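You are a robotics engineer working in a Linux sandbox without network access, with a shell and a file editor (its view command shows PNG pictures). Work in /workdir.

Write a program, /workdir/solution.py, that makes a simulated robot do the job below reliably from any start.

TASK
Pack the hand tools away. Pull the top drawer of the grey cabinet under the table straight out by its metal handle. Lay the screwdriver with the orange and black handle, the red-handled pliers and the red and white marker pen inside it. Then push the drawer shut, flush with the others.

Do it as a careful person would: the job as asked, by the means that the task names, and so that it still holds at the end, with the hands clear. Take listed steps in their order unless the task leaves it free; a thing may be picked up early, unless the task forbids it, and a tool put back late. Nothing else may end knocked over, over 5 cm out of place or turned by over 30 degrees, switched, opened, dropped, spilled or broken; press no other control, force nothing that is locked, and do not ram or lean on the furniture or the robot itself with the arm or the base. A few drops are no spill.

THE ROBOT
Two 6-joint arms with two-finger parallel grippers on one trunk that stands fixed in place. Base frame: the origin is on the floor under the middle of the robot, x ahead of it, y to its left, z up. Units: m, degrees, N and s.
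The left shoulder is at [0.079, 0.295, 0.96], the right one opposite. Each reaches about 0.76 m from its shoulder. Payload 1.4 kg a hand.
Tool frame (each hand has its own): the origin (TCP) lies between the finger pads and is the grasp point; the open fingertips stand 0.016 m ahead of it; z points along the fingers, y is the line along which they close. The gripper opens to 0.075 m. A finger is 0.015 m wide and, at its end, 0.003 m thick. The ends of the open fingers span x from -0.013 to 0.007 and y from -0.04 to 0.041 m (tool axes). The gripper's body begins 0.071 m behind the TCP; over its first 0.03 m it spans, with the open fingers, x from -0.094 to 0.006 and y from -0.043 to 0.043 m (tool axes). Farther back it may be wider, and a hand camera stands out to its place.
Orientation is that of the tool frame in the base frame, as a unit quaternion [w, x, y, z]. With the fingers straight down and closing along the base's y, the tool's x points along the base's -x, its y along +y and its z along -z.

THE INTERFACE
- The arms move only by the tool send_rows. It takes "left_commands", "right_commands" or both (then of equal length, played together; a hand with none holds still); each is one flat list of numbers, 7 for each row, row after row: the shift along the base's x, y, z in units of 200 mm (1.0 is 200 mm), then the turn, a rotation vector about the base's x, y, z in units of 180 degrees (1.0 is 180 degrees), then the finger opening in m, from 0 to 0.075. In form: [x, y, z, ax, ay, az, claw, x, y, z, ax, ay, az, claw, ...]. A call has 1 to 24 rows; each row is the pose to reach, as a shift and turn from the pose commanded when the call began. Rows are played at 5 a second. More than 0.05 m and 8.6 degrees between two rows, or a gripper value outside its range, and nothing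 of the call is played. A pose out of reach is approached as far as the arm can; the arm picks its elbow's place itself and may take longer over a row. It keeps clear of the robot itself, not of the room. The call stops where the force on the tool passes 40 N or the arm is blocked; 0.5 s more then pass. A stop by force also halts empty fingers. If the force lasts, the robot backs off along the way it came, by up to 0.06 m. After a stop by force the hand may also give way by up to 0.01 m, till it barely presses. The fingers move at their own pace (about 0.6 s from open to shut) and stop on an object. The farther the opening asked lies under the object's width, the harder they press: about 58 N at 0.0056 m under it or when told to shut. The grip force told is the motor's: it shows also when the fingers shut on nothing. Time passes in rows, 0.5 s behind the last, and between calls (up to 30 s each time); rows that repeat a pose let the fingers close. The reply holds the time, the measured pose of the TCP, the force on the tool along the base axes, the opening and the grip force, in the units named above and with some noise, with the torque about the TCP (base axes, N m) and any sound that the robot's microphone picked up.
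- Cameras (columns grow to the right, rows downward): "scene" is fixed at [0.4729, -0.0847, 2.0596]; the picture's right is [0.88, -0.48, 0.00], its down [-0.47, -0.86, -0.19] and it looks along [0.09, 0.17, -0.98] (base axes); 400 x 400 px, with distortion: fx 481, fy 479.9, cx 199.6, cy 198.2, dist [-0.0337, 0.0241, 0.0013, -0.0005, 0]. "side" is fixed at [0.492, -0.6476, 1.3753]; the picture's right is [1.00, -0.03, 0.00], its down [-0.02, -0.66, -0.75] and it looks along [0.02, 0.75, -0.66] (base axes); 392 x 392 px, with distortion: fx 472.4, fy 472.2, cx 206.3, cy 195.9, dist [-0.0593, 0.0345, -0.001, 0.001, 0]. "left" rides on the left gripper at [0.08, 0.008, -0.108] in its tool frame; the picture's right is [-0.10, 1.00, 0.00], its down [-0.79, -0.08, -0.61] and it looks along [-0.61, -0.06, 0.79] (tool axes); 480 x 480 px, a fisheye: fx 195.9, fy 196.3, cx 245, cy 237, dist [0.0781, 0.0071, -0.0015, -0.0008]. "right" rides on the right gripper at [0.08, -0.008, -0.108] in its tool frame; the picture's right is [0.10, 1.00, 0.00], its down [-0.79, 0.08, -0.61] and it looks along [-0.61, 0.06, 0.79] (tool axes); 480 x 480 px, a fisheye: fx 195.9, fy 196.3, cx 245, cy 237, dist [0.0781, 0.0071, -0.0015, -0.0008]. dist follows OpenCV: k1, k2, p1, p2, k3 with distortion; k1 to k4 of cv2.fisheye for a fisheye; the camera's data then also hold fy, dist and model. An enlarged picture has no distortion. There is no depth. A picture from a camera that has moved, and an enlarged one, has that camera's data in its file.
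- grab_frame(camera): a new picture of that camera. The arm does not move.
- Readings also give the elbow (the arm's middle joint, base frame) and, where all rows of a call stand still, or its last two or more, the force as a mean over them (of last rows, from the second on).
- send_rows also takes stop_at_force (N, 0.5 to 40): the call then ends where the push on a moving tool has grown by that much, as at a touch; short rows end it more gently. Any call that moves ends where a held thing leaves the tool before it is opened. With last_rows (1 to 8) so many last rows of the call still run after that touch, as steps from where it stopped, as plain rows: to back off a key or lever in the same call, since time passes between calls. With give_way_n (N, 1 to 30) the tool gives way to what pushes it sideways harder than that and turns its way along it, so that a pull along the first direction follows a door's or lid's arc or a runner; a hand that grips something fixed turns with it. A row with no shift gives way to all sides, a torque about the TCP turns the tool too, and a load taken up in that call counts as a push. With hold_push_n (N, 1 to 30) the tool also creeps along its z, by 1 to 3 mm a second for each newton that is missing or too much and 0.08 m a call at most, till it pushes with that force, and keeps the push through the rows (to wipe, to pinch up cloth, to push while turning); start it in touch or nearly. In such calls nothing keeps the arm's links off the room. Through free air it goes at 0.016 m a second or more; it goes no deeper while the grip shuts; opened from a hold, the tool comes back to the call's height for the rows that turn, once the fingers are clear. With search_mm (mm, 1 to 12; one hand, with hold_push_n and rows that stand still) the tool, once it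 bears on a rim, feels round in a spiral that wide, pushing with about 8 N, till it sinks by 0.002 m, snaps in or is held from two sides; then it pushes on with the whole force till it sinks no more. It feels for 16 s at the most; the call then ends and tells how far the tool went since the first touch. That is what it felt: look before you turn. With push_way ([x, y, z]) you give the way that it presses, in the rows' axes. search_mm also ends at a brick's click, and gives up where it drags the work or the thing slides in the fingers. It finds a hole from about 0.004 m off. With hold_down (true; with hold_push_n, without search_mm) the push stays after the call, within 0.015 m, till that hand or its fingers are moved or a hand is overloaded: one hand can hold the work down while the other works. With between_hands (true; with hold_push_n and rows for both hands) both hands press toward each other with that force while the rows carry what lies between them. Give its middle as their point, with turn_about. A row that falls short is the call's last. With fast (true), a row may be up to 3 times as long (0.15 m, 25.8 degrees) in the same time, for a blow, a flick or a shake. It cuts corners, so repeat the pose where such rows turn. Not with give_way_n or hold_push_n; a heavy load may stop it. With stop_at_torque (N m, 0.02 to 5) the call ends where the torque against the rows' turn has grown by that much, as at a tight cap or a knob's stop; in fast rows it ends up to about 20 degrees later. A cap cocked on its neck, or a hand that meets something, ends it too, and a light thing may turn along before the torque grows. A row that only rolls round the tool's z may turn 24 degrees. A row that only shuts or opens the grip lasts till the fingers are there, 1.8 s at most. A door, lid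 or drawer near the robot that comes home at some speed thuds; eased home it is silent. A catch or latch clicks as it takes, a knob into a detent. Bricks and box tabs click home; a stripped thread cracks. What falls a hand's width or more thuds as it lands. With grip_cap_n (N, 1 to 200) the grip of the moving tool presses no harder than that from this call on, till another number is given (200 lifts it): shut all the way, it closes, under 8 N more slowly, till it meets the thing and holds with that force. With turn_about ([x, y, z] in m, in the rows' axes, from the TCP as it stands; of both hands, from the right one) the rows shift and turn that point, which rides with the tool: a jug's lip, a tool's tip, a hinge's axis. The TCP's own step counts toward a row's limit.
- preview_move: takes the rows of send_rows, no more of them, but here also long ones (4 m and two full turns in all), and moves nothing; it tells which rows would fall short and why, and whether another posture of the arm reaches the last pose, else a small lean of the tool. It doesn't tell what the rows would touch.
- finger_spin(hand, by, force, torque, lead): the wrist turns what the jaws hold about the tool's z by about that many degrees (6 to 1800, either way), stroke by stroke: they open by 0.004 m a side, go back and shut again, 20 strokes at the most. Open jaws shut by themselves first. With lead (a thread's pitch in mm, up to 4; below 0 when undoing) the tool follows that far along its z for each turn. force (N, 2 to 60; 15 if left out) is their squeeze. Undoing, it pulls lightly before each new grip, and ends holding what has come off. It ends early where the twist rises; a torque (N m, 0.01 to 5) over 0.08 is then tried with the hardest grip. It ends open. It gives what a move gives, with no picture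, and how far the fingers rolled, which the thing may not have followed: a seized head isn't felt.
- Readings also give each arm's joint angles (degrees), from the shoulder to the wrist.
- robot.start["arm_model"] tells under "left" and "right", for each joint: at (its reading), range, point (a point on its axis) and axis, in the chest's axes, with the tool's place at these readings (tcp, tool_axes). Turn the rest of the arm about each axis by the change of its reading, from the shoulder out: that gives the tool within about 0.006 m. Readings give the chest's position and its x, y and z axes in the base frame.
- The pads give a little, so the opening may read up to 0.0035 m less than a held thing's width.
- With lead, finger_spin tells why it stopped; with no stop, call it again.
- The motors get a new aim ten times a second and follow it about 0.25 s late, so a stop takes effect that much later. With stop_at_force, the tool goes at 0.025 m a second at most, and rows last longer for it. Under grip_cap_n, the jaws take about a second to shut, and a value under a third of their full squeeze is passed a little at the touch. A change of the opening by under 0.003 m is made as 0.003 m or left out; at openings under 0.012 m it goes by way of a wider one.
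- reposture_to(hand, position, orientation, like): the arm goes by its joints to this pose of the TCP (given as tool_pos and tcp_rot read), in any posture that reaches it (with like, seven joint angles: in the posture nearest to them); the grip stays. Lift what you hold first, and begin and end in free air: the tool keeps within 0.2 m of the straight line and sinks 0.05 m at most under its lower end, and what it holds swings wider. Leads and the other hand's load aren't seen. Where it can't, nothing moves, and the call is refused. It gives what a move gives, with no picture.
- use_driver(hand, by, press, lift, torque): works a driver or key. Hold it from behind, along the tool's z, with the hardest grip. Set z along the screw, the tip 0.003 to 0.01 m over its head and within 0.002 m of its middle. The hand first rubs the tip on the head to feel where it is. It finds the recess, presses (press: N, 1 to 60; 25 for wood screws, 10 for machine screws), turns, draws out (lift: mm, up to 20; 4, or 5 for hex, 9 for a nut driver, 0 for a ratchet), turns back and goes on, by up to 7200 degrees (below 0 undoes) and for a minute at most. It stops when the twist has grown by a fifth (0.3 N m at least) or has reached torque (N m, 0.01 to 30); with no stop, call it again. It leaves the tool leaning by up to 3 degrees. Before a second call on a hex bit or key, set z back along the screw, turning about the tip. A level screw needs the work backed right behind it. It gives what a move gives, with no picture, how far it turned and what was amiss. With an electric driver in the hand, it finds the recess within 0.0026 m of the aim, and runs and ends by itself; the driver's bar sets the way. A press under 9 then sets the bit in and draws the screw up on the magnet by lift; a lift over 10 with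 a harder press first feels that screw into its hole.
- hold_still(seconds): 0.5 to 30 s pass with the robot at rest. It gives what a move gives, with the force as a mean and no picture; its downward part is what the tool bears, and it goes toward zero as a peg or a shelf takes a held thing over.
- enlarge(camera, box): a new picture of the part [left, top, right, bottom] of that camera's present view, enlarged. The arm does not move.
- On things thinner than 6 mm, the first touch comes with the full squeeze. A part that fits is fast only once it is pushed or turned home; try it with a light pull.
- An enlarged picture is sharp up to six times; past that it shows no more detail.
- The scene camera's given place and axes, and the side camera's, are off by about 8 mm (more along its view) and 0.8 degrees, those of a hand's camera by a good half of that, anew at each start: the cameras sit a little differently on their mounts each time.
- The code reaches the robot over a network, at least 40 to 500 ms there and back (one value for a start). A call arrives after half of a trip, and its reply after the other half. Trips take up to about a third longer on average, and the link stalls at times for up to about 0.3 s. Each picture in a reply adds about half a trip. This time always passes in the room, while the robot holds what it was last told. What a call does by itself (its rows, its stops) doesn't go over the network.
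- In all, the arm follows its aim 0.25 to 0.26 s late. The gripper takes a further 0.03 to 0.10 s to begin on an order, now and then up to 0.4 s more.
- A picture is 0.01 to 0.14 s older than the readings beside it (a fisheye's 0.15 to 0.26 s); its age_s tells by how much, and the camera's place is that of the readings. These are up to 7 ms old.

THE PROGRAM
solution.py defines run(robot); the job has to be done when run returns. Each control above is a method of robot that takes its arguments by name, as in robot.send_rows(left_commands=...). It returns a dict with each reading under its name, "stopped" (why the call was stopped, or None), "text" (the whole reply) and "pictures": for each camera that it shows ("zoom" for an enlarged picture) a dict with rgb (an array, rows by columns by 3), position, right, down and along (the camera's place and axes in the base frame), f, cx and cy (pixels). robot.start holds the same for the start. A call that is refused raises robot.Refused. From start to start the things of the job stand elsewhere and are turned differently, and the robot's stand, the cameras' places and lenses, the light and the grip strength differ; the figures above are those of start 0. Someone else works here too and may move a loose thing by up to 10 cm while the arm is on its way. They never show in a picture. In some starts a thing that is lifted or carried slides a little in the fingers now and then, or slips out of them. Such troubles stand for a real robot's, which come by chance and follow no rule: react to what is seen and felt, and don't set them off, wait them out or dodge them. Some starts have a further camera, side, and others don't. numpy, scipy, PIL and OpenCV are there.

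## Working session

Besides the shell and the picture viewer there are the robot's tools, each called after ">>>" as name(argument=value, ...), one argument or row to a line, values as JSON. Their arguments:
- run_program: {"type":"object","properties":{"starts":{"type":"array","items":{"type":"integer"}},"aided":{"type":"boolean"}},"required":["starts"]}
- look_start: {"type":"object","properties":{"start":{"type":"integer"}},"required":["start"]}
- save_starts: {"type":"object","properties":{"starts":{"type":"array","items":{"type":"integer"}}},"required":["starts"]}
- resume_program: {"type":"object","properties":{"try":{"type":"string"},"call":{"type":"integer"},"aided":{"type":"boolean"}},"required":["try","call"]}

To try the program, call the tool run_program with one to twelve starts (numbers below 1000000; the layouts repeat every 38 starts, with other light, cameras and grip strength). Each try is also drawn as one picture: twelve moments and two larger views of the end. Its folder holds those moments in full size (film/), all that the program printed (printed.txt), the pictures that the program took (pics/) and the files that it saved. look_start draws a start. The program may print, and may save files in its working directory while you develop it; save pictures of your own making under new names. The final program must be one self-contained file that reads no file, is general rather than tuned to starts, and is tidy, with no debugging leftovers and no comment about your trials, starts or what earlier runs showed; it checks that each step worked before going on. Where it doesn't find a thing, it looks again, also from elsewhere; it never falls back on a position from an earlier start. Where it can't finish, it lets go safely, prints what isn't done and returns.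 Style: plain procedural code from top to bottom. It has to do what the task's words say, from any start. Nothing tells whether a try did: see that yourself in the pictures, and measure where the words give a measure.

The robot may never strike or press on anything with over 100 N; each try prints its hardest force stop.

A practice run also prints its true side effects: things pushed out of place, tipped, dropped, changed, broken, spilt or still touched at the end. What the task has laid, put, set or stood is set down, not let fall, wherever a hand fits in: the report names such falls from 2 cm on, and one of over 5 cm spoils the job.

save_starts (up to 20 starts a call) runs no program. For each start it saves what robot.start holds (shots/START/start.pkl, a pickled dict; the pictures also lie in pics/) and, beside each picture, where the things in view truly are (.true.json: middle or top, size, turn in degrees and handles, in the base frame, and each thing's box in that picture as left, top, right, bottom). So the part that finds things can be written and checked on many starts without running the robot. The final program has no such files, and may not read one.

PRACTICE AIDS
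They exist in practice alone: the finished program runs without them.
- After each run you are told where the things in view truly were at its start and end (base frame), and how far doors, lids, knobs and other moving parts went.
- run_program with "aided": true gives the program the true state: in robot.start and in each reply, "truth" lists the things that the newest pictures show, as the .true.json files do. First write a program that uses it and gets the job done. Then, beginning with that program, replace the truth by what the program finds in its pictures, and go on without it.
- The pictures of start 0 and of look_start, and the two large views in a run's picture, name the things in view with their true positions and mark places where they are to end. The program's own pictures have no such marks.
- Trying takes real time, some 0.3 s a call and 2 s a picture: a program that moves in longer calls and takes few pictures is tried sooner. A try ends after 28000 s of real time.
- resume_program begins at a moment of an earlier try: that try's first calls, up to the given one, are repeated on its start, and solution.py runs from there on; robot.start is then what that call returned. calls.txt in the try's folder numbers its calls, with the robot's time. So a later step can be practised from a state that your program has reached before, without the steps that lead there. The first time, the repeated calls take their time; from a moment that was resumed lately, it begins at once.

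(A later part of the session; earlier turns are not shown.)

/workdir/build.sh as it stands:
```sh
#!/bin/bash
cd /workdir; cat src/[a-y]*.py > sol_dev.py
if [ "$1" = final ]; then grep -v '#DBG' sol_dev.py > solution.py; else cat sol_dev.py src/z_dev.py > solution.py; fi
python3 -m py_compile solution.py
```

>>> resume_program(
  try="041_start400",
  call=159,
  aided=true,
)

```text
start 400: the program ran to its end; ended at 400 s after 1 calls; force stops 0; side effects: marker was dropped, not set down; marker pen was let fall 30 cm into its place; picture: runs/043_start400/film.png
truly, at the start (base frame, m): top drawer middle [0.585, 0.133, 0.537], slid to 0.0 (shut 0.0, open 0.315); cross screwdriver middle [0.41, 0.212, 0.775], turned -73.0 degrees; pliers middle [0.645, 0.482, 0.768], turned -49.0 degrees; marker pen middle [0.672, 0.173, 0.769], turned 134.0 degrees; parts brush middle [0.559, 0.403, 0.768], turned -37.0 degrees; scorched armature middle [0.401, 0.588, 0.768], turned -53.0 degrees; sponge middle [0.7, 0.29, 0.776]; rear wheelset middle [0.454, 0.589, 0.769], turned -70.0 degrees; parts tray middle [0.421, 0.605, 0.767], turned -45.0 degrees; split tyre middle [0.382, 0.615, 0.767], turned -45.0 degrees; cleaning rag middle [0.611, 0.156, 0.623], its own corners [[0.452, 0.147, 0.623], [0.613, 0.0, 0.624], [0.762, 0.162, 0.623], [0.601, 0.309, 0.624]], 100% lying open
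truly, at the end (base frame, m): top drawer middle [0.382, -0.07, 0.537], slid to 0.2869 (shut 0.0, open 0.315); cross screwdriver middle [0.396, 0.002, 0.531], turned 35.0 degrees; top drawer inside top [0.434, -0.018, 0.516], turned -45.0 degrees; pliers middle [0.419, -0.102, 0.524], turned -117.0 degrees; marker pen middle [0.316, -0.107, 0.525], turned -45.0 degrees; cleaning rag middle [0.611, 0.156, 0.623], its own corners [[0.452, 0.147, 0.623], [0.613, 0.0, 0.624], [0.762, 0.162, 0.623], [0.601, 0.309, 0.624]], 100% lying open; hex key middle [0.36, -0.103, 0.518], turned -34.0 degrees; sponge middle [0.7, 0.29, 0.776]; parts brush middle [0.559, 0.403, 0.768], turned -37.0 degrees
truly, parts that move: top drawer slides from 0 (shut) to 315 (open) mm: 0 at the start, 0 to 286.9 on the way, 286.9 at the end; throttle plunger slides from 0 (shut) to 13 (open) mm: -0 at the start, -0 to -0 on the way, -0 at the end; second drawer slides from 0 (shut) to 315 (open) mm: 0 at the start, 0 to 0 on the way, 0 at the end; third drawer slides from 0 (shut) to 315 (open) mm: 0 at the start, 0 to 0 on the way, 0 at the end; fourth drawer slides from 0 (shut) to 315 (open) mm: 0 at the start, 0 to 0 on the way, 0 at the end; armature tester button slides from 0 (shut) to 3 (open) mm: -0 at the start, -0 to -0 on the way, -0 at the end; gauss meter button slides from 0 (shut) to 3 (open) mm: -0 at the start, -0 to -0 on the way, -0 at the end; cleaner start button slides from 0 (shut) to 3 (open) mm: -0 at the start, -0 to -0 on the way, -0 at the end
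stopped in row 15 (left hand): the held thing left the tool; the commanded pose is now the measured one [0.4234, 0.0039, 0.8511] 0.0 41.6 thud
[('marker pen', [0.316, -0.107, 0.525])]
```

>>> resume_program(
  try="041_start400",
  call=158,
  aided=true,
)

```text
start 400: the program ran to its end; ended at 396 s after 1 calls; force stops 0; side effects: marker is still touched; picture: runs/044_start400/film.png
truly, at the start (base frame, m): top drawer middle [0.585, 0.133, 0.537], slid to 0.0 (shut 0.0, open 0.315); cross screwdriver middle [0.41, 0.212, 0.775], turned -73.0 degrees; pliers middle [0.645, 0.482, 0.768], turned -49.0 degrees; marker pen middle [0.672, 0.173, 0.769], turned 134.0 degrees; parts brush middle [0.559, 0.403, 0.768], turned -37.0 degrees; scorched armature middle [0.401, 0.588, 0.768], turned -53.0 degrees; sponge middle [0.7, 0.29, 0.776]; rear wheelset middle [0.454, 0.589, 0.769], turned -70.0 degrees; parts tray middle [0.421, 0.605, 0.767], turned -45.0 degrees; split tyre middle [0.382, 0.615, 0.767], turned -45.0 degrees; cleaning rag middle [0.611, 0.156, 0.623], its own corners [[0.452, 0.147, 0.623], [0.613, 0.0, 0.624], [0.762, 0.162, 0.623], [0.601, 0.309, 0.624]], 100% lying open
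truly, at the end (base frame, m): top drawer middle [0.382, -0.07, 0.537], slid to 0.2869 (shut 0.0, open 0.315); cross screwdriver middle [0.396, 0.002, 0.531], turned 35.0 degrees; top drawer inside top [0.434, -0.018, 0.516], turned -45.0 degrees; pliers middle [0.419, -0.102, 0.524], turned -117.0 degrees; marker pen middle [0.652, 0.18, 0.86], turned 136.0 degrees; sponge middle [0.7, 0.29, 0.776]; parts brush middle [0.559, 0.403, 0.768], turned -37.0 degrees; cleaning rag middle [0.611, 0.156, 0.623], its own corners [[0.452, 0.147, 0.623], [0.613, 0.0, 0.624], [0.762, 0.162, 0.623], [0.601, 0.309, 0.624]], 100% lying open; bench scale tare button middle [0.868, 0.144, 0.779], slid to -0.0 (shut 0.0, open 0.002); bench scale middle [0.884, 0.219, 0.769], turned -45.0 degrees; cleaner start button middle [0.774, 0.556, 0.807], slid to -0.0 (shut 0.0, open 0.003); measuring jug middle [0.955, 0.46, 0.832], turned -105.0 degrees; armature tester button middle [0.595, 0.624, 0.787], slid to -0.0 (shut 0.0, open 0.003); rear wheelset middle [0.454, 0.589, 0.769], turned -70.0 degrees; second drawer middle [0.585, 0.133, 0.441], slid to 0.0 (shut 0.0, open 0.315)
truly, parts that move: top drawer slides from 0 (shut) to 315 (open) mm: 0 at the start, 0 to 286.9 on the way, 286.9 at the end; throttle plunger slides from 0 (shut) to 13 (open) mm: -0 at the start, -0 to -0 on the way, -0 at the end; second drawer slides from 0 (shut) to 315 (open) mm: 0 at the start, 0 to 0 on the way, 0 at the end; third drawer slides from 0 (shut) to 315 (open) mm: 0 at the start, 0 to 0 on the way, 0 at the end; fourth drawer slides from 0 (shut) to 315 (open) mm: 0 at the start, 0 to 0 on the way, 0 at the end; armature tester button slides from 0 (shut) to 3 (open) mm: -0 at the start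, -0 to -0 on the way, -0 at the end; gauss meter button slides from 0 (shut) to 3 (open) mm: -0 at the start, -0 to -0 on the way, -0 at the end; cleaner start button slides from 0 (shut) to 3 (open) mm: -0 at the start, -0 to -0 on the way, -0 at the end
None [0.6275, 0.2053, 0.8674] 0.0187 54.0 None
[('marker pen', [0.652, 0.18, 0.86])]
```

```bash
cd /workdir && ./build.sh final && md5sum solution.py
```

```text
a9e8185f0fc282d6df5b54aa8b9400cb  solution.py
```

```bash
cd /workdir && cp -r src src_v3 && cat src/b_see2.py && cat src/z_dev.py
```

```text
def moved(pose, points):
    """Points given in a frame, or in each of many frames, expressed outside it."""
    return np.asarray(points) @ np.swapaxes(pose[..., :3, :3], -1, -2) + pose[..., None, :3, 3]


def pose_of(x, y, z, yaw=0.0, lean=0.0, pitch=0.0):
    """Frames as 4 x 4 matrices, turned about z by yaw, about x by lean and about y against pitch."""
    x, y, z, yaw, lean, pitch = np.broadcast_arrays(x, y, z, yaw, lean, pitch)
    turns = Rotation.from_euler("ZXY", np.stack([yaw, lean, -pitch], -1).reshape(-1, 3), degrees=True)
    poses = np.zeros(x.shape + (4, 4))
    poses[..., :3, :3] = turns.as_matrix().reshape(x.shape + (3, 3))
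    poses[..., 3] = np.stack([x, y, z, np.ones(x.shape)], -1)
    return poses


def displaced(points, pivot, trials):
    """Points as a hand's readings would have them, for trials of a turn about the pivot and a shift."""
    turns = Rotation.from_rotvec(trials[:, :3], degrees=True).as_matrix()
    return (points + trials[:, None, 3:] - pivot) @ np.swapaxes(turns, 1, 2) + pivot


def find_cabinet(pic, tcp, guess, leeway):
    """Fits the seams round the drawer fronts. Gives the cabinet's frame and the share of seams seen.

    The hand's true tilt differs from its reading, so the fit may also turn the view about the TCP.
    """
    cell, seam_z = 0.0015, FRONT_TOP_Z - DRAWER_PITCH * np.arange(5)
    level = [(-HANDLE_OUT, y, z) for y in np.linspace(-0.92, 0.92, 14) * FRONT_HALF for z in seam_z]
    upright = [(-HANDLE_OUT, y, z) for y in (-FRONT_HALF, FRONT_HALF) for z in np.arange(0.25, 0.68, 0.008)]
    weights = np.where(np.array(level + upright)[:, 2] <= FRONT_TOP_Z, 1, -1)    # none lie over the top front
    eye, pivot = moved(np.linalg.inv(guess), [pic["position"], tcp])
    y, z = np.meshgrid(np.arange(-0.45, 0.45, cell), np.arange(-0.15, 0.75, cell))
    pixels = project(pic, moved(guess, np.stack([np.full_like(y, -HANDLE_OUT), y, z], -1)))
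    flat = np.log(sample(cv2.GaussianBlur(np.float32(pic["rgb"]).mean(2), (0, 0), 0.7), pixels) + 12)
    seams = [ndimage.black_tophat(ndimage.median_filter(flat, along), across)
             for along, across in (((1, 31), (11, 1)), ((31, 1), (1, 9)))]
    spread = np.array([4, 4, 4, 0.02, leeway, 0.015])

    def darkness(maps, trials):
        found = []
        for points, dark in zip((level, upright), maps):
            rays = displaced(points, pivot, trials) - eye
            hits = eye[1:] + rays[..., 1:] * (-HANDLE_OUT - eye[0]) / rays[..., :1]
            found.append(sample(dark, (hits - [y.min(), z.min()]) / cell))
        return np.hstack(found)

    def score(trials):
        return darkness(blurred, trials) @ weights - 0.1 * ((trials / spread) ** 2).sum(1)

    fits = np.random.default_rng(0).normal(size=(81, 6)) * spread
    for blur, scale in ((5, 1), (2.5, 0.4), (1.2, 0.15)):
        blurred = [cv2.GaussianBlur(np.clip(dark - 0.02, 0, 0.08), (0, 0), blur) * (2 + blur) for dark in seams]
        results = [climb(score, fit, scale * np.array([3, 3, 3, 0.012, 0.015, 0.01]), 200, 8) for fit in fits]
        fits = [fit for fit, _ in sorted(results, key=lambda result: -result[1])[:len(fits) // 3]]
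    seen = darkness(seams, fits[0][None])[0] > 0.04
    return guess @ pose_of(*fits[0][3:]), seen[weights > 0].mean()


def find_drawer(pic, tcp, cabinet, pulled):
    """Fits the rim round the open drawer's dark inside. Gives how far across it lies from its supposed place."""
    front = pulled - HANDLE_OUT - FRONT_THICK
    rim = np.array([[(x, side * DRAWER_HALF, DRAWER_WALL_Z), (0, side, 0)]
                    for x in np.linspace(-0.02, front, 30) for side in (-1, 1)]
                   + [[(front, y, FRONT_TOP_Z), (1, 0, 0)] for y in np.linspace(-0.09, 0.09, 15)])
    pivot = moved(np.linalg.inv(cabinet), [tcp])[0]
    light = np.log(cv2.GaussianBlur(np.float32(pic["rgb"][..., 1]), (0, 0), 1.2) + 15)
    shown, spread = np.float32(pic["shown"]), np.array([4, 4, 4, 0.02, 0.02, 0.012])

    def contrast(trials):
        inner, outer = [project(pic, moved(cabinet, displaced(rim[:, 0] + gap * rim[:, 1], pivot, trials)))
                        for gap in (0.002 - width, 0.002 + width)]
        steps = np.clip(sample(light, outer) - sample(light, inner), -0.3, 0.7)
        return (steps * sample(shown, inner) * sample(shown, outer)).sum(1) - 0.3 * ((trials / spread) ** 2).sum(1)

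    fit = np.zeros(6)
    for width, scale in ((0.02, 1), (0.008, 0.5), (0.004, 0.2)):
        fit, score = climb(contrast, fit, scale * spread, 400, 8)
    return fit[4] if score > 0.15 * len(rim) else 0.0


def find_mount(pic, pose, gap):
    """How far a hand's camera sits from its given place, in the tool frame, told by the dark fingers' outline.

    Also gives the contrast along that outline, which says how far to trust it.
    """
    edge = ndimage.zoom(FINGER_OUTLINE, (6, 1), order=1, mode="nearest") + [0, gap / 2, 0]
    edges = moved(pose, [edge, edge[::-1] * [1, -1, 1]])
    runs = np.diff(project(pic, edges), axis=1).reshape(-1, 2)
    lengths = np.linalg.norm(runs, axis=1)
    inward = 1.5 * runs[:, ::-1] * [1, -1] / lengths[:, None]
    middles = (edges[:, 1:] + edges[:, :-1]).reshape(-1, 3) / 2
    light = np.log(cv2.GaussianBlur(np.float32(pic["rgb"][..., 0]), (0, 0), 1.0) + 10)

    def contrast(trials):
        pixels = project(pic, middles - (trials @ pose[:3, :3].T)[:, None])
        steps = np.clip(sample(light, pixels - inward) - sample(light, pixels + inward), -0.5, 0.7)
        return np.average(steps, axis=1, weights=lengths)

    return climb(contrast, np.zeros(3), [0.004, 0.003, 0.005], count=600)


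# ---- dev wrapper
import pickle as _pk, time as _tm, traceback as _tb
np.set_printoptions(precision=1, suppress=True, linewidth=220)
_D = SimpleNamespace(n=0, truth={}, job=None, name=None, plan=None)
_EXTRA = True
_N = {'screwdriver': 'cross screwdriver', 'pliers': 'pliers', 'marker': 'marker pen'}
def _log(*a):
    with open('log.txt', 'a') as f: print(*a, file=f)
def _fmt(v):
    if isinstance(v, np.ndarray) and v.shape == (4, 4):
        return f"<{v[0,3]:.3f},{v[1,3]:.3f},{v[2,3]:.3f},{np.degrees(np.arctan2(v[1,0],v[0,0])):.0f}>"
    if isinstance(v, SimpleNamespace):
        if hasattr(v, 'robot'): _D.job = v; return ''
        if hasattr(v, 'hold'): return f"[{v.hand} {' '.join(str(k) for k in v.traits[1:])} {v.cost:.1f} goal{_fmt(np.linalg.inv(_D.job.cabinet)@v.goal)}]"
        if hasattr(v, 'splay'): return f'{v.name[:3]} {v.score:.2f}' + (f' sp{v.splay:.2f}' if v.name == 'pliers' else '')
        return 'ns'
    if isinstance(v, dict): return 'pic'
    if isinstance(v, (tuple, list)): return '(' + ' '.join(_fmt(x) for x in v) + ')'
    if isinstance(v, (float, np.floating)): return f'{v:.3f}'
    if isinstance(v, np.ndarray): return _fmt(v.tolist()) if v.size <= 6 else 'arr'
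    return str(v)
class _Spy:
    def __init__(s, r): s.r = r; s.start = r.start; s.Refused = r.Refused; s.note(r.start)
    def note(s, r):
        for t in r.get('truth', []):
            o = _D.truth.get(t['name']); _D.truth[t['name']] = t
            if o and t['name'] in ('cross screwdriver','pliers','marker pen','hex key','sponge','parts brush') and 'centre' in t and _D.job and (min(_D.job.opening.values()) > 0 or (t['name'] != _N.get(_D.name) and _D.plan)) and np.linalg.norm(np.subtract(t['centre'], o['centre'])) > 0.008:
                _log('## moved', _D.n, t['name'], np.subtract(t['centre'], o['centre']) * 1000, t.get('yaw', 0) - o.get('yaw', 0))
    def __getattr__(s, k):
        def f(**kw):
            r = getattr(s.r, k)(**kw); _D.n += 1; s.note(r)
            if k == 'send_rows':
                h = 'left' if 'left_commands' in kw else 'right'; rows = np.reshape(kw[h + '_commands'], (-1, 7))
                aim = _D.job.aim[h][:3, 3] + rows[-1, :3] * .2; p = np.array(r[h + '_tool_pos'])
                extra = {a: b for a, b in r.items() if a not in s.start and 'mean' not in a and 'allow' not in a and a != 'stops so far'}
                _log(f"      .{_D.n} {h[0]}{len(rows)} t{r['clock']}", p * 1000, 'lag', (p - aim) * 1000, 'rot', turn_between(_D.job.aim[h], _read_pose(SimpleNamespace(reading=r), h)) - rows[-1, 3:6] * 180, 'F', np.array(r[h + '_force']), 'gap', r[h + '_finger_gap'], r[h + '_grip_force'], np.delete(r[h + '_joint angles'], 2).round().astype(int))
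                t = _D.truth.get(_N.get(_D.name))
                if t and rows[-1, 6] == 0 and _D.plan and _D.plan.hand == h:
                    e = _read_pose(SimpleNamespace(reading=r), h) @ np.linalg.inv(_D.plan.hold)
                    _log('      .  inhand', moved(np.linalg.inv(e), [t['centre']])[0] * 1000, round((t.get('yaw', 0) - np.degrees(np.arctan2(e[1, 0], e[0, 0])) + 180) % 360 - 180), t.get('tilt'))
                if r['stopped'] or extra: _log('!!', _D.n, '/'.join(f.name for f in _tb.extract_stack()[-9:-2] if f.name != 'f'), str(r['stopped'] or extra)[:70])
            return r
        return f
def _true(n):
    t = _D.truth.get(n)
    return _fmt(np.linalg.inv(_D.truth['H']) @ pose_of(*t['centre'], t.get('yaw', 0))) + f"t{t.get('tilt')}" if t and 'H' in _D.truth else ''
def _wrap(name):
    g = globals()[name]
    def f(*a, **kw):
        if name == 'pack_tool': _D.name = a[1]
        if name == 'pick_up': _D.plan = a[2]
        if name == 'shut_drawer': _D.plan = None; _log('IN', *[_true(n) for n in (*_N.values(), 'hex key')], _D.truth.get('top drawer', {}).get('now'))
        r = g(*a, **kw); more = ''
        if name == 'lay_down': more = 'TRUE' + _true(_N[a[1].name])
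        if name == 'look':
            _pk.dump(dict(pic=r, reading=_D.job.reading, truth=dict(_D.truth), cabinet=_D.job.cabinet, pulled=_D.job.pulled), open(f'p{_D.n:03d}_{a[1]}.pkl', 'wb')); _D.cam = a[1]; return r
        if name == 'find_tool':
            t = _D.truth.get(_N[a[1]]); more = _D.cam[0] + ('D' if r.place[2, 3] < .6 else '') + (' ERR' + _fmt(np.linalg.inv(pose_of(*t['centre'], t.get('yaw', 0))) @ r.place) if t else _fmt(r.place))
        if name == 'find_cabinet' and 'H' in _D.truth: more = 'ERR' + _fmt(np.linalg.inv(_D.truth['H']) @ r[0])
        if name == 'open_drawer': more = _fmt(_D.job.pulled) + f" true {_D.truth.get('top drawer', {}).get('now')}"
        if name == 'push_home': more = _fmt(in_cabinet(a[0], tcp_of(a[0], 'right')))
        _log(_D.n, name, _fmt(r), more); return r
    globals()[name] = f
for _n in ('look find_tool find_cabinet find_drawer find_mount find_table_edge plan_transfer feel_down still_there pick_up lay_down pack_tool open_drawer shut_drawer push_home').split():
    if _n in globals(): _wrap(_n)
_read_pose = read_pose
def read_pose(job, hand):
    _D.job = job; return _read_pose(job, hand)
_run = run
def run(robot):
    spy = _Spy(robot); t = _tm.process_time()
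    if 'top drawer' in _D.truth: _D.truth['H'] = pose_of(*_D.truth['top drawer']['handles'][0][:2], 0, -135)
    try: _run(spy)
    except Exception: _log(_tb.format_exc()); print(_tb.format_exc()[-400:])
    _log('cpu', round(_tm.process_time() - t), 'calls', _D.n)
```

```bash
cd /workdir && md5sum solution.py final_v3.py && wc -l solution.py && ls runs | tail -5 && cat src/f_job.py
```

```text
a9e8185f0fc282d6df5b54aa8b9400cb  solution.py
a9e8185f0fc282d6df5b54aa8b9400cb  final_v3.py
1168 solution.py
041_start402
041_start403
042_start400
043_start400
044_start400


# ---------------------------------------------------------------- looking

def look(job, camera):
    """A new picture. That of a hand's camera is corrected for its mount and tells which pixels the hand hides."""
    if camera not in SIDE:
        return job.robot.grab_frame(camera=camera)["pictures"][camera]
    job.reading = job.robot.hold_still(seconds=0.5)
    pic = dict(job.robot.grab_frame(camera=camera)["pictures"][camera])
    pose, gap = read_pose(job, camera), gap_of(job, camera)
    job.mount[camera] = max(job.mount[camera], find_mount(pic, pose, gap), key=lambda mount: mount[1])
    pic["position"] = pic["position"] + pose[:3, :3] @ job.mount[camera][0]
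    shown = np.ones(pic["rgb"].shape[:2], np.uint8)
    for side in (-1, 1):
        finger = (np.vstack([FINGER_OUTLINE, FINGER_ROOT]) + [0, gap / 2, 0]) * [1, side, 1]
        pixels = np.int32(project(pic, moved(pose, finger)))
        cv2.fillConvexPoly(shown, cv2.convexHull(pixels), 0)
        shown[pixels[-1, 1] - 20:] = 0
    pic["shown"] = cv2.erode(shown, np.ones((9, 9), np.uint8))
    return pic


def views_of_table(job):
    """Pictures of the table: first from the fixed cameras, then from the left hand swung over it."""
    for hand in SIDE:
        park(job, hand)
    for camera in ("scene", "side"):
        if camera in job.robot.start["pictures"]:
            yield look(job, camera)
    job.opening["left"] = 0.075
    for swing, shoulder in ((35, 5), (-20, 5), (-35, 35), (5, 35), (45, 35)):
        travel(job, "left", pose_at("left", (swing, shoulder, 90 - shoulder, 84, 0, 0)))
        yield look(job, "left")


def note_clutter(job, pic, tool):
    """Notes what else lies on the table, as points of another colour than the wood. Wide things count as taller."""
    view = level_view(pic, tool.place[:2, 3], 0.6, TABLE_Z + 0.008, 0.004)
    points = np.dstack([view.xy, np.full(view.seen.shape, TABLE_Z + 0.012)])
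    on_table = (view.seen > 0) & (in_cabinet(job, points)[..., 0] < -0.03)
    hue = view.colour[..., :2]
    odd = on_table & (np.linalg.norm(hue - np.median(hue[on_table], axis=0), axis=-1) > 0.16)
    balls = splayed(tool.name, tool_balls(tool.name), tool.splay)
    for middle, radius in zip(moved(tool.place, balls[:, :3]), balls[:, 3]):
        odd &= np.linalg.norm(points - middle, axis=-1) > radius + 0.018
    low, tall = [points[ndimage.binary_opening(odd, np.ones((size, size)))] for size in (2, 7)]
    job.table_things = np.vstack([low, tall + 0.02 * UP])


def mind_clutter(job):
    """Sets what the hands keep clear of: the things on the table and the tools already packed."""
    outlines = {name: np.insert(tool_pattern(name, WOOD, 0.004, 0)[0], 2, z, axis=1) for name, z in HALF_HEIGHT.items()}
    laid = [moved(job.cabinet @ place, outlines[name]) for name, place in job.packed.items()]
    job.clutter = cKDTree(np.vstack([job.table_things, *laid]))


def seek_on_table(job, name):
    for pic in views_of_table(job):
        tool = find_tool(pic, name, job.cabinet @ pose_of(-0.25, -0.2, TABLE_Z), 0.55)
        if tool.score > SURE_MATCH[name] and in_cabinet(job, tool.place[:3, 3])[0] < TABLE_LIP + 0.015:
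            note_clutter(job, pic, tool)
            return tool
    return None


def seek_in_drawer(job, name):
    """Looks for a tool in the open drawer with the right hand's camera, if need be from two places."""
    park(job, "left")
    job.opening["right"] = 0.075
    for out, z, yaw in ((0.08, 0.78, 180), (0.14, 0.7, 215)):
        travel(job, "right", job.cabinet @ pose_of(out, 0, z, yaw, 0, 10) @ FINGERS_DOWN)
        tool = find_tool(look(job, "right"), name, job.cabinet @ pose_of(0.06, 0, DRAWER_FLOOR_Z), 0.18)
        if tool.score > SURE_MATCH[name]:
            return tool
    return None


# ---------------------------------------------------------------- the drawer

def handle_pose(job, pulled):
    """The right hand's pose on the bar: slanted under the table while the drawer is in, upright when out."""
    lean, pitch = np.interp(pulled, (0, 0.1, 0.3), (52, 32, 10)), np.interp(pulled, (0, 0.3), (0, -18))
    outs, *others = np.transpose(sorted(job.track))
    across, z = [np.interp(pulled, outs, values) for values in others]
    return job.cabinet @ pose_of(pulled, across, z, 90, lean, pitch) @ FINGERS_DOWN


def hand_out(job):
    """How far out from the shut handle the right hand is."""
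    return in_cabinet(job, tcp_of(job, "right"))[0]


def sight_cabinet(job, leeway):
    """Corrects the cabinet's frame by what the right hand's camera sees. False if that is no cabinet."""
    cabinet, share = find_cabinet(look(job, "right"), tcp_of(job, "right"), job.cabinet, leeway)
    if share > 0.5:
        job.cabinet, job.track = shifted(cabinet, -cabinet[2, 3] * UP), [(0, 0, HANDLE_Z + cabinet[2, 3])]
    return share > 0.5


def sight_drawer(job, plan):
    """Corrects the cabinet's frame and the goal by where the laying hand's camera sees the drawer."""
    shift = find_drawer(look(job, plan.hand), tcp_of(job, plan.hand), job.cabinet, job.pulled)
    job.cabinet, plan.goal = shifted(np.array([job.cabinet, plan.goal]), shift * job.cabinet[:3, 1])
    job.track = [(out, across - shift, z) for out, across, z in job.track]


def locate_cabinet(job):
    """Finds the table's edge from above, and then the cabinet under it with the right hand's camera."""
    for pic in views_of_table(job):
        length, heading, distance = find_table_edge(pic)
        for along in (0.0, 0.2, -0.15) if length > 0.15 else ():
            edge = pose_of(distance / np.cos(np.radians(heading)), 0, 0, heading + 180)
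            job.cabinet = edge @ pose_of(-TABLE_LIP, along, 0)
            travel(job, "right", job.cabinet @ pose_of(0.17, 0.0, 0.63, 90, 30, -15) @ FINGERS_DOWN)
            if sight_cabinet(job, 0.08):
                return
    raise RuntimeError("the cabinet was not found")


def slide_along(job, poses):
    return play(job, "right", joints_for("right", np.array([job.aim["right"], *poses]))[0], SLOW)


def on_bar(job):
    return 0.007 < gap_of(job, "right") < 0.018


def pull_out(job):
    """Draws the bar outward in stages, noting its track: the aim gives way to where the runners lead the hand."""
    for goal in np.linspace(job.pulled, DRAWER_TRAVEL + 0.005, 5)[1:]:
        aim, tcp = in_cabinet(job, [job.aim["right"][:3, 3], tcp_of(job, "right")])
        job.track.append(tuple(tcp + np.clip(aim - tcp, -0.005, 0.005)))
        slide_along(job, handle_pose(job, np.linspace(aim[0], goal, 10)))
        job.pulled = hand_out(job)
        if not on_bar(job):
            break


def open_drawer(job):
    """Grips the top drawer's bar and pulls it straight out, taking hold anew if the bar is missed or lost."""
    for attempt in range(7):
        job.opening["right"], expected = 0.045, handle_pose(job, job.pulled)
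        travel(job, "right", expected @ pose_of(0, 0, -0.055 - 0.005 * attempt))
        if job.pulled < 0.01 and not sight_cabinet(job, 0.015):
            continue
        if np.linalg.norm(handle_pose(job, job.pulled) - expected) > 0.015:    # look again from the new place
            continue
        if settle(job, "right", handle_pose(job, job.pulled)):
            set_fingers(job, "right", 0.0, grip_cap_n=15)
        if on_bar(job):
            pull_out(job)
        opened = on_bar(job) and job.pulled > 0.25
        set_fingers(job, "right", 0.04, grip_cap_n=200)
        reach(job, "right", job.aim["right"] @ pose_of(0, 0, -0.045))
        if opened:
            return
    raise RuntimeError("the drawer could not be pulled out")


def push_home(job):
    """Pushes on in small steps. True once the catch clicks, or the hand stalls where the other fronts are."""
    stalls, clicked = 0, job.reading.get("heard") == "click"
    for _ in range(20):
        before = hand_out(job)
        nudge(job, "right", -0.005 * job.cabinet[:3, 0], step=0.003)
        stalls = stalls + 1 if before - hand_out(job) < 0.002 else 0
        clicked |= job.reading.get("heard") == "click"
        if stalls >= (2 if clicked else 4):
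            break
    return clicked or hand_out(job) < -0.023


def shut_drawer(job):
    """Pushes the drawer's front in with shut fingers, over its bar."""
    park(job, "left")
    job.opening["right"] = 0.0
    outs = np.linspace(DRAWER_TRAVEL - 0.015, -0.01, 40)
    aside = job.cabinet[:3, 1]
    poses = shifted(handle_pose(job, outs), (*0.07 * aside[:2], np.interp(outs, (0.1, 0.25), (0.02, 0.03))))
    poses = poses @ pose_of(0, 0, 0, lean=np.interp(outs, (0, 0.15), (-10, 0)))    # keeps the wrist off the table
    travel(job, "right", shifted(poses[0], 0.08 * aside + 0.04 * UP))
    settle(job, "right", poses[0])
    slide_along(job, poses)
    shut = push_home(job)
    job.pulled = 0.0 if shut else hand_out(job) + 0.03
    nudge(job, "right", 0.08 * job.cabinet[:3, 0] + 0.03 * UP)
    return shut


# ---------------------------------------------------------------- the tools

def way_down(pose):
    """The steepest way down that keeps a thing between the fingers."""
    way = pose[:3, 1] * pose[2, 1] - UP
    return way / np.linalg.norm(way)


def approach(job, tool, relay):
    """Brings a hand over a tool, correcting the tool's place by its camera. Gives the plan once that holds."""
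    plan = None
    for height in (HIGH_LOOK, LOW_LOOK) * 3:
        mind_clutter(job)
        plan = plan_transfer(job, tool, relay, plan)
        if plan is None:
            raise RuntimeError(f"no hand can reach the {tool.name}")
        park(job, "left" if plan.hand == "right" else "right")
        job.opening[plan.hand] = 0.075
        travel(job, plan.hand, shifted(tool.place @ plan.hold, -height * way_down(tool.place @ plan.hold)))
        seen = find_tool(look(job, plan.hand), tool.name, tool.place, 0.15, tracking=True)
        if seen.score < FAIR_MATCH:
            break
        shift = (seen.place - tool.place)[:3, 3]
        along, across, _ = shift @ tool.place[:3, :3]
        steady = abs(along) < 0.04 and abs(across) < 0.015 and abs(turn_between(tool.place, seen.place)[2]) < 8
        if height == LOW_LOOK and steady:
            tool.place = seen.place @ pose_of(-along, 0, 0)    # a low, slanting view tells little about distance
            return plan
        if np.linalg.norm(shift) < 0.035:    # the cameras disagree this much about the tool's neighbours, too
            job.table_things += shift
        tool.place, tool.splay = seen.place, seen.splay
    job.setbacks[tool.name].append(plan.traits)
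    return None


def still_there(job, hand, tool, height):
    """Whether a tool still lies where it did, as seen by a hand that has met the table at a height over its goal."""
    pic = look(job, hand)
    pic["position"] -= height * UP
    seen = find_tool(pic, tool.name, tool.place, 0.12, tracking=True)
    sight = tool.place[:3, 3] - pic["position"]
    stray = np.cross((seen.place - tool.place)[:3, 3], sight / np.linalg.norm(sight))
    return seen.score < FAIR_MATCH or np.linalg.norm(stray) < 0.024


def pick_up(job, tool, plan):
    """Closes the fingers on a tool, their tips kept on the table. If they miss it, they open and rise again."""
    hand, pose = plan.hand, tool.place @ plan.hold
    way, rise, spare = way_down(pose), pose[2, 1], (plan.opening - plan.width) / 2
    set_fingers(job, hand, plan.opening)
    height = feel_down(job, hand, pose @ pose_of(0, spare * np.clip(rise, -0.45, 0.45), 0), way)
    if height < 0.025 and still_there(job, hand, tool, height):
        for opening in np.linspace(plan.opening, plan.width + 0.004, 4)[1:]:
            bear_lightly(job, hand)
            job.opening[hand] = opening
            nudge(job, hand, way * spare * abs(rise) / 3)
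        bear_lightly(job, hand)
        for force in GRIP_STAGES:
            set_fingers(job, hand, 0.0, grip_cap_n=force)
        if abs(gap_of(job, hand) - plan.width) < 0.01:
            return True
    release(job, hand, plan.opening)
    reach(job, hand, shifted(pose, -LOW_LOOK * way))
    return False


def way_up(job, pose, load):
    """The hand's poses from a grip up to carrying height; a tool under the robot's plate is first drawn out."""
    ahead = max(0, ROBOT_BOXES[0, 1, 0] + 0.015 - (moved(pose, load[:, :3])[:, 0] - load[:, 3]).min())
    sag = -0.1 * in_cabinet(job, pose[:3, 3])[0]    # an arm that reaches far hangs lower than it reads
    return [shifted(pose, (ahead, 0, height)) for height in (0.01, CARRY_HEIGHT + sag)]


def way_to_goal(job, plan, load):
    """The hand's poses from carrying height down to just over the goal; for the drawer, round the table's edge."""
    if plan.goal[2, 3] > FRONT_TOP_Z:
        return [shifted(plan.goal @ plan.laying, height * UP) for height in (CARRY_HEIGHT, CARRY_HEIGHT, 0.05)]
    pose = np.linalg.inv(job.cabinet) @ plan.goal @ plan.laying
    balls = np.vstack([BODY_BALLS, load])
    out = max(0, TABLE_LIP + 0.03 - (moved(pose, balls[:, :3])[:, 0] - balls[:, 3]).min())
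    high = TABLE_Z + CARRY_HEIGHT - DRAWER_FLOOR_Z
    shifts = [(-0.05 - pose[0, 3], 0, high), (out, 0, high), (out, 0, 0.13), (0, 0, 0.04)]
    return [job.cabinet @ shifted(pose, shift) for shift in shifts]


def set_down(job, hand, pose):
    """Lowers the held tool until it bears, lets go and draws the fingers off. False if it was lost before.

    A hand that is held up too high tries again, the way it was pushed aside and nearer the drawer's middle.
    """
    height = feel_down(job, hand, pose, -UP)
    for _ in range(3):
        if height > 0.028 and holding(job, hand):
            pushed = np.clip(tcp_of(job, hand) - pose[:3, 3], -0.02, 0.02) * [1.5, 1.5, 0]
            across = np.clip(in_cabinet(job, pose[:3, 3])[1], -0.015, 0.015)
            pose = shifted(pose, pushed - across * job.cabinet[:3, 1])
            reach(job, hand, shifted(pose, (height + 0.015) * UP))
            height = feel_down(job, hand, pose, -UP)
    held = holding(job, hand)
    release(job, hand, gap_of(job, hand) + LET_GO)
    nudge(job, hand, -0.05 * way_down(pose))
    return held


def lay_down(job, tool, plan):
    """Carries the held tool to its goal, over table and drawer only. False if it slipped out on the way."""
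    hand, load = plan.hand, load_balls(tool.name)
    load[:, :3] = moved(np.linalg.inv(plan.hold), load[:, :3])
    carry(job, hand, load, *way_up(job, tool.place @ plan.laying, load))
    carry(job, hand, load, *way_to_goal(job, plan, load)[:-1])
    if holding(job, hand) and plan.goal[2, 3] < FRONT_TOP_Z:
        sight_drawer(job, plan)
    way = way_to_goal(job, plan, load)
    carry(job, hand, load, *way[-2:])
    laid = holding(job, hand) and set_down(job, hand, plan.goal @ plan.laying)
    if not laid:
        print(f"Trouble: the {tool.name} slipped out of the fingers.")
    if job.aim[hand][2, 3] < TABLE_Z:
        travel(job, hand, *[pose for pose in way[:0:-1] if pose[2, 3] > job.aim[hand][2, 3]])
    return laid


def pack_tool(job, name):
    """Brings one tool from the table into the drawer, starting afresh whenever it has moved or slipped."""
    relay, left_at = True, None
    for _ in range(8):
        tool = seek_on_table(job, name)
        if tool is None:
            break
        plan, left_at = approach(job, tool, relay), None
        if plan is None:
            continue
        job.setbacks[name].append(plan.traits)    # stands unless this grip works
        if pick_up(job, tool, plan) and lay_down(job, tool, plan):
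            job.setbacks[name].clear()
            if plan.goal[2, 3] > FRONT_TOP_Z:
                relay = False
                continue
            left_at = plan.goal
            if seek_in_drawer(job, name):
                break
    if left_at is None:
        fallen = None if tool else seek_in_drawer(job, name)
        if fallen is None:
            raise RuntimeError(f"the {name} could not be {'picked up' if tool else 'found'}")
        left_at = fallen.place
    job.packed[name] = np.linalg.inv(job.cabinet) @ left_at


def let_go(job):
    """Sets down whatever the hands hold, right under them, and takes them out of the way."""
    for hand in SIDE:
        try:
            if holding(job, hand):
                out, _, z = in_cabinet(job, job.aim[hand][:3, 3])
                surface_z = TABLE_Z if out < TABLE_LIP and z > TABLE_Z - 0.03 else DRAWER_FLOOR_Z
                set_down(job, hand, shifted(job.aim[hand], (surface_z + FINGERTIP - z) * UP))
            park(job, hand)
        except (RuntimeError, job.robot.Refused) as trouble:
            print(f"The {hand} hand could not be taken away: {trouble}.")


def run(robot):
    job = SimpleNamespace(robot=robot, reading=robot.start, cabinet=pose_of(0, 0, 0, 180),
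                          pulled=0.0, packed={}, setbacks={name: [] for name in STROKES},
                          opening=dict.fromkeys(SIDE, 0.075), mount=dict.fromkeys(SIDE, (np.zeros(3), 0.42)))
    job.aim = {hand: read_pose(job, hand) for hand in SIDE}
    try:
        locate_cabinet(job)
        open_drawer(job)
        for name in list(STROKES) * 2:
            try:
                if name not in job.packed:
                    pack_tool(job, name)
            except RuntimeError as trouble:
                print(f"Trouble: {trouble}.")
                let_go(job)
        for _ in range(2):
            if shut_drawer(job):
                break
    except (RuntimeError, robot.Refused) as trouble:
        print(f"Stopped: {trouble}.")
    let_go(job)
    undone = [f"packing the {name}" for name in STROKES if name not in job.packed]
    undone += ["shutting the drawer"] if job.pulled > 0 else []
    print(f"Not done: {', '.join(undone)}." if undone else "The three tools are in the drawer, and it is shut.")
```

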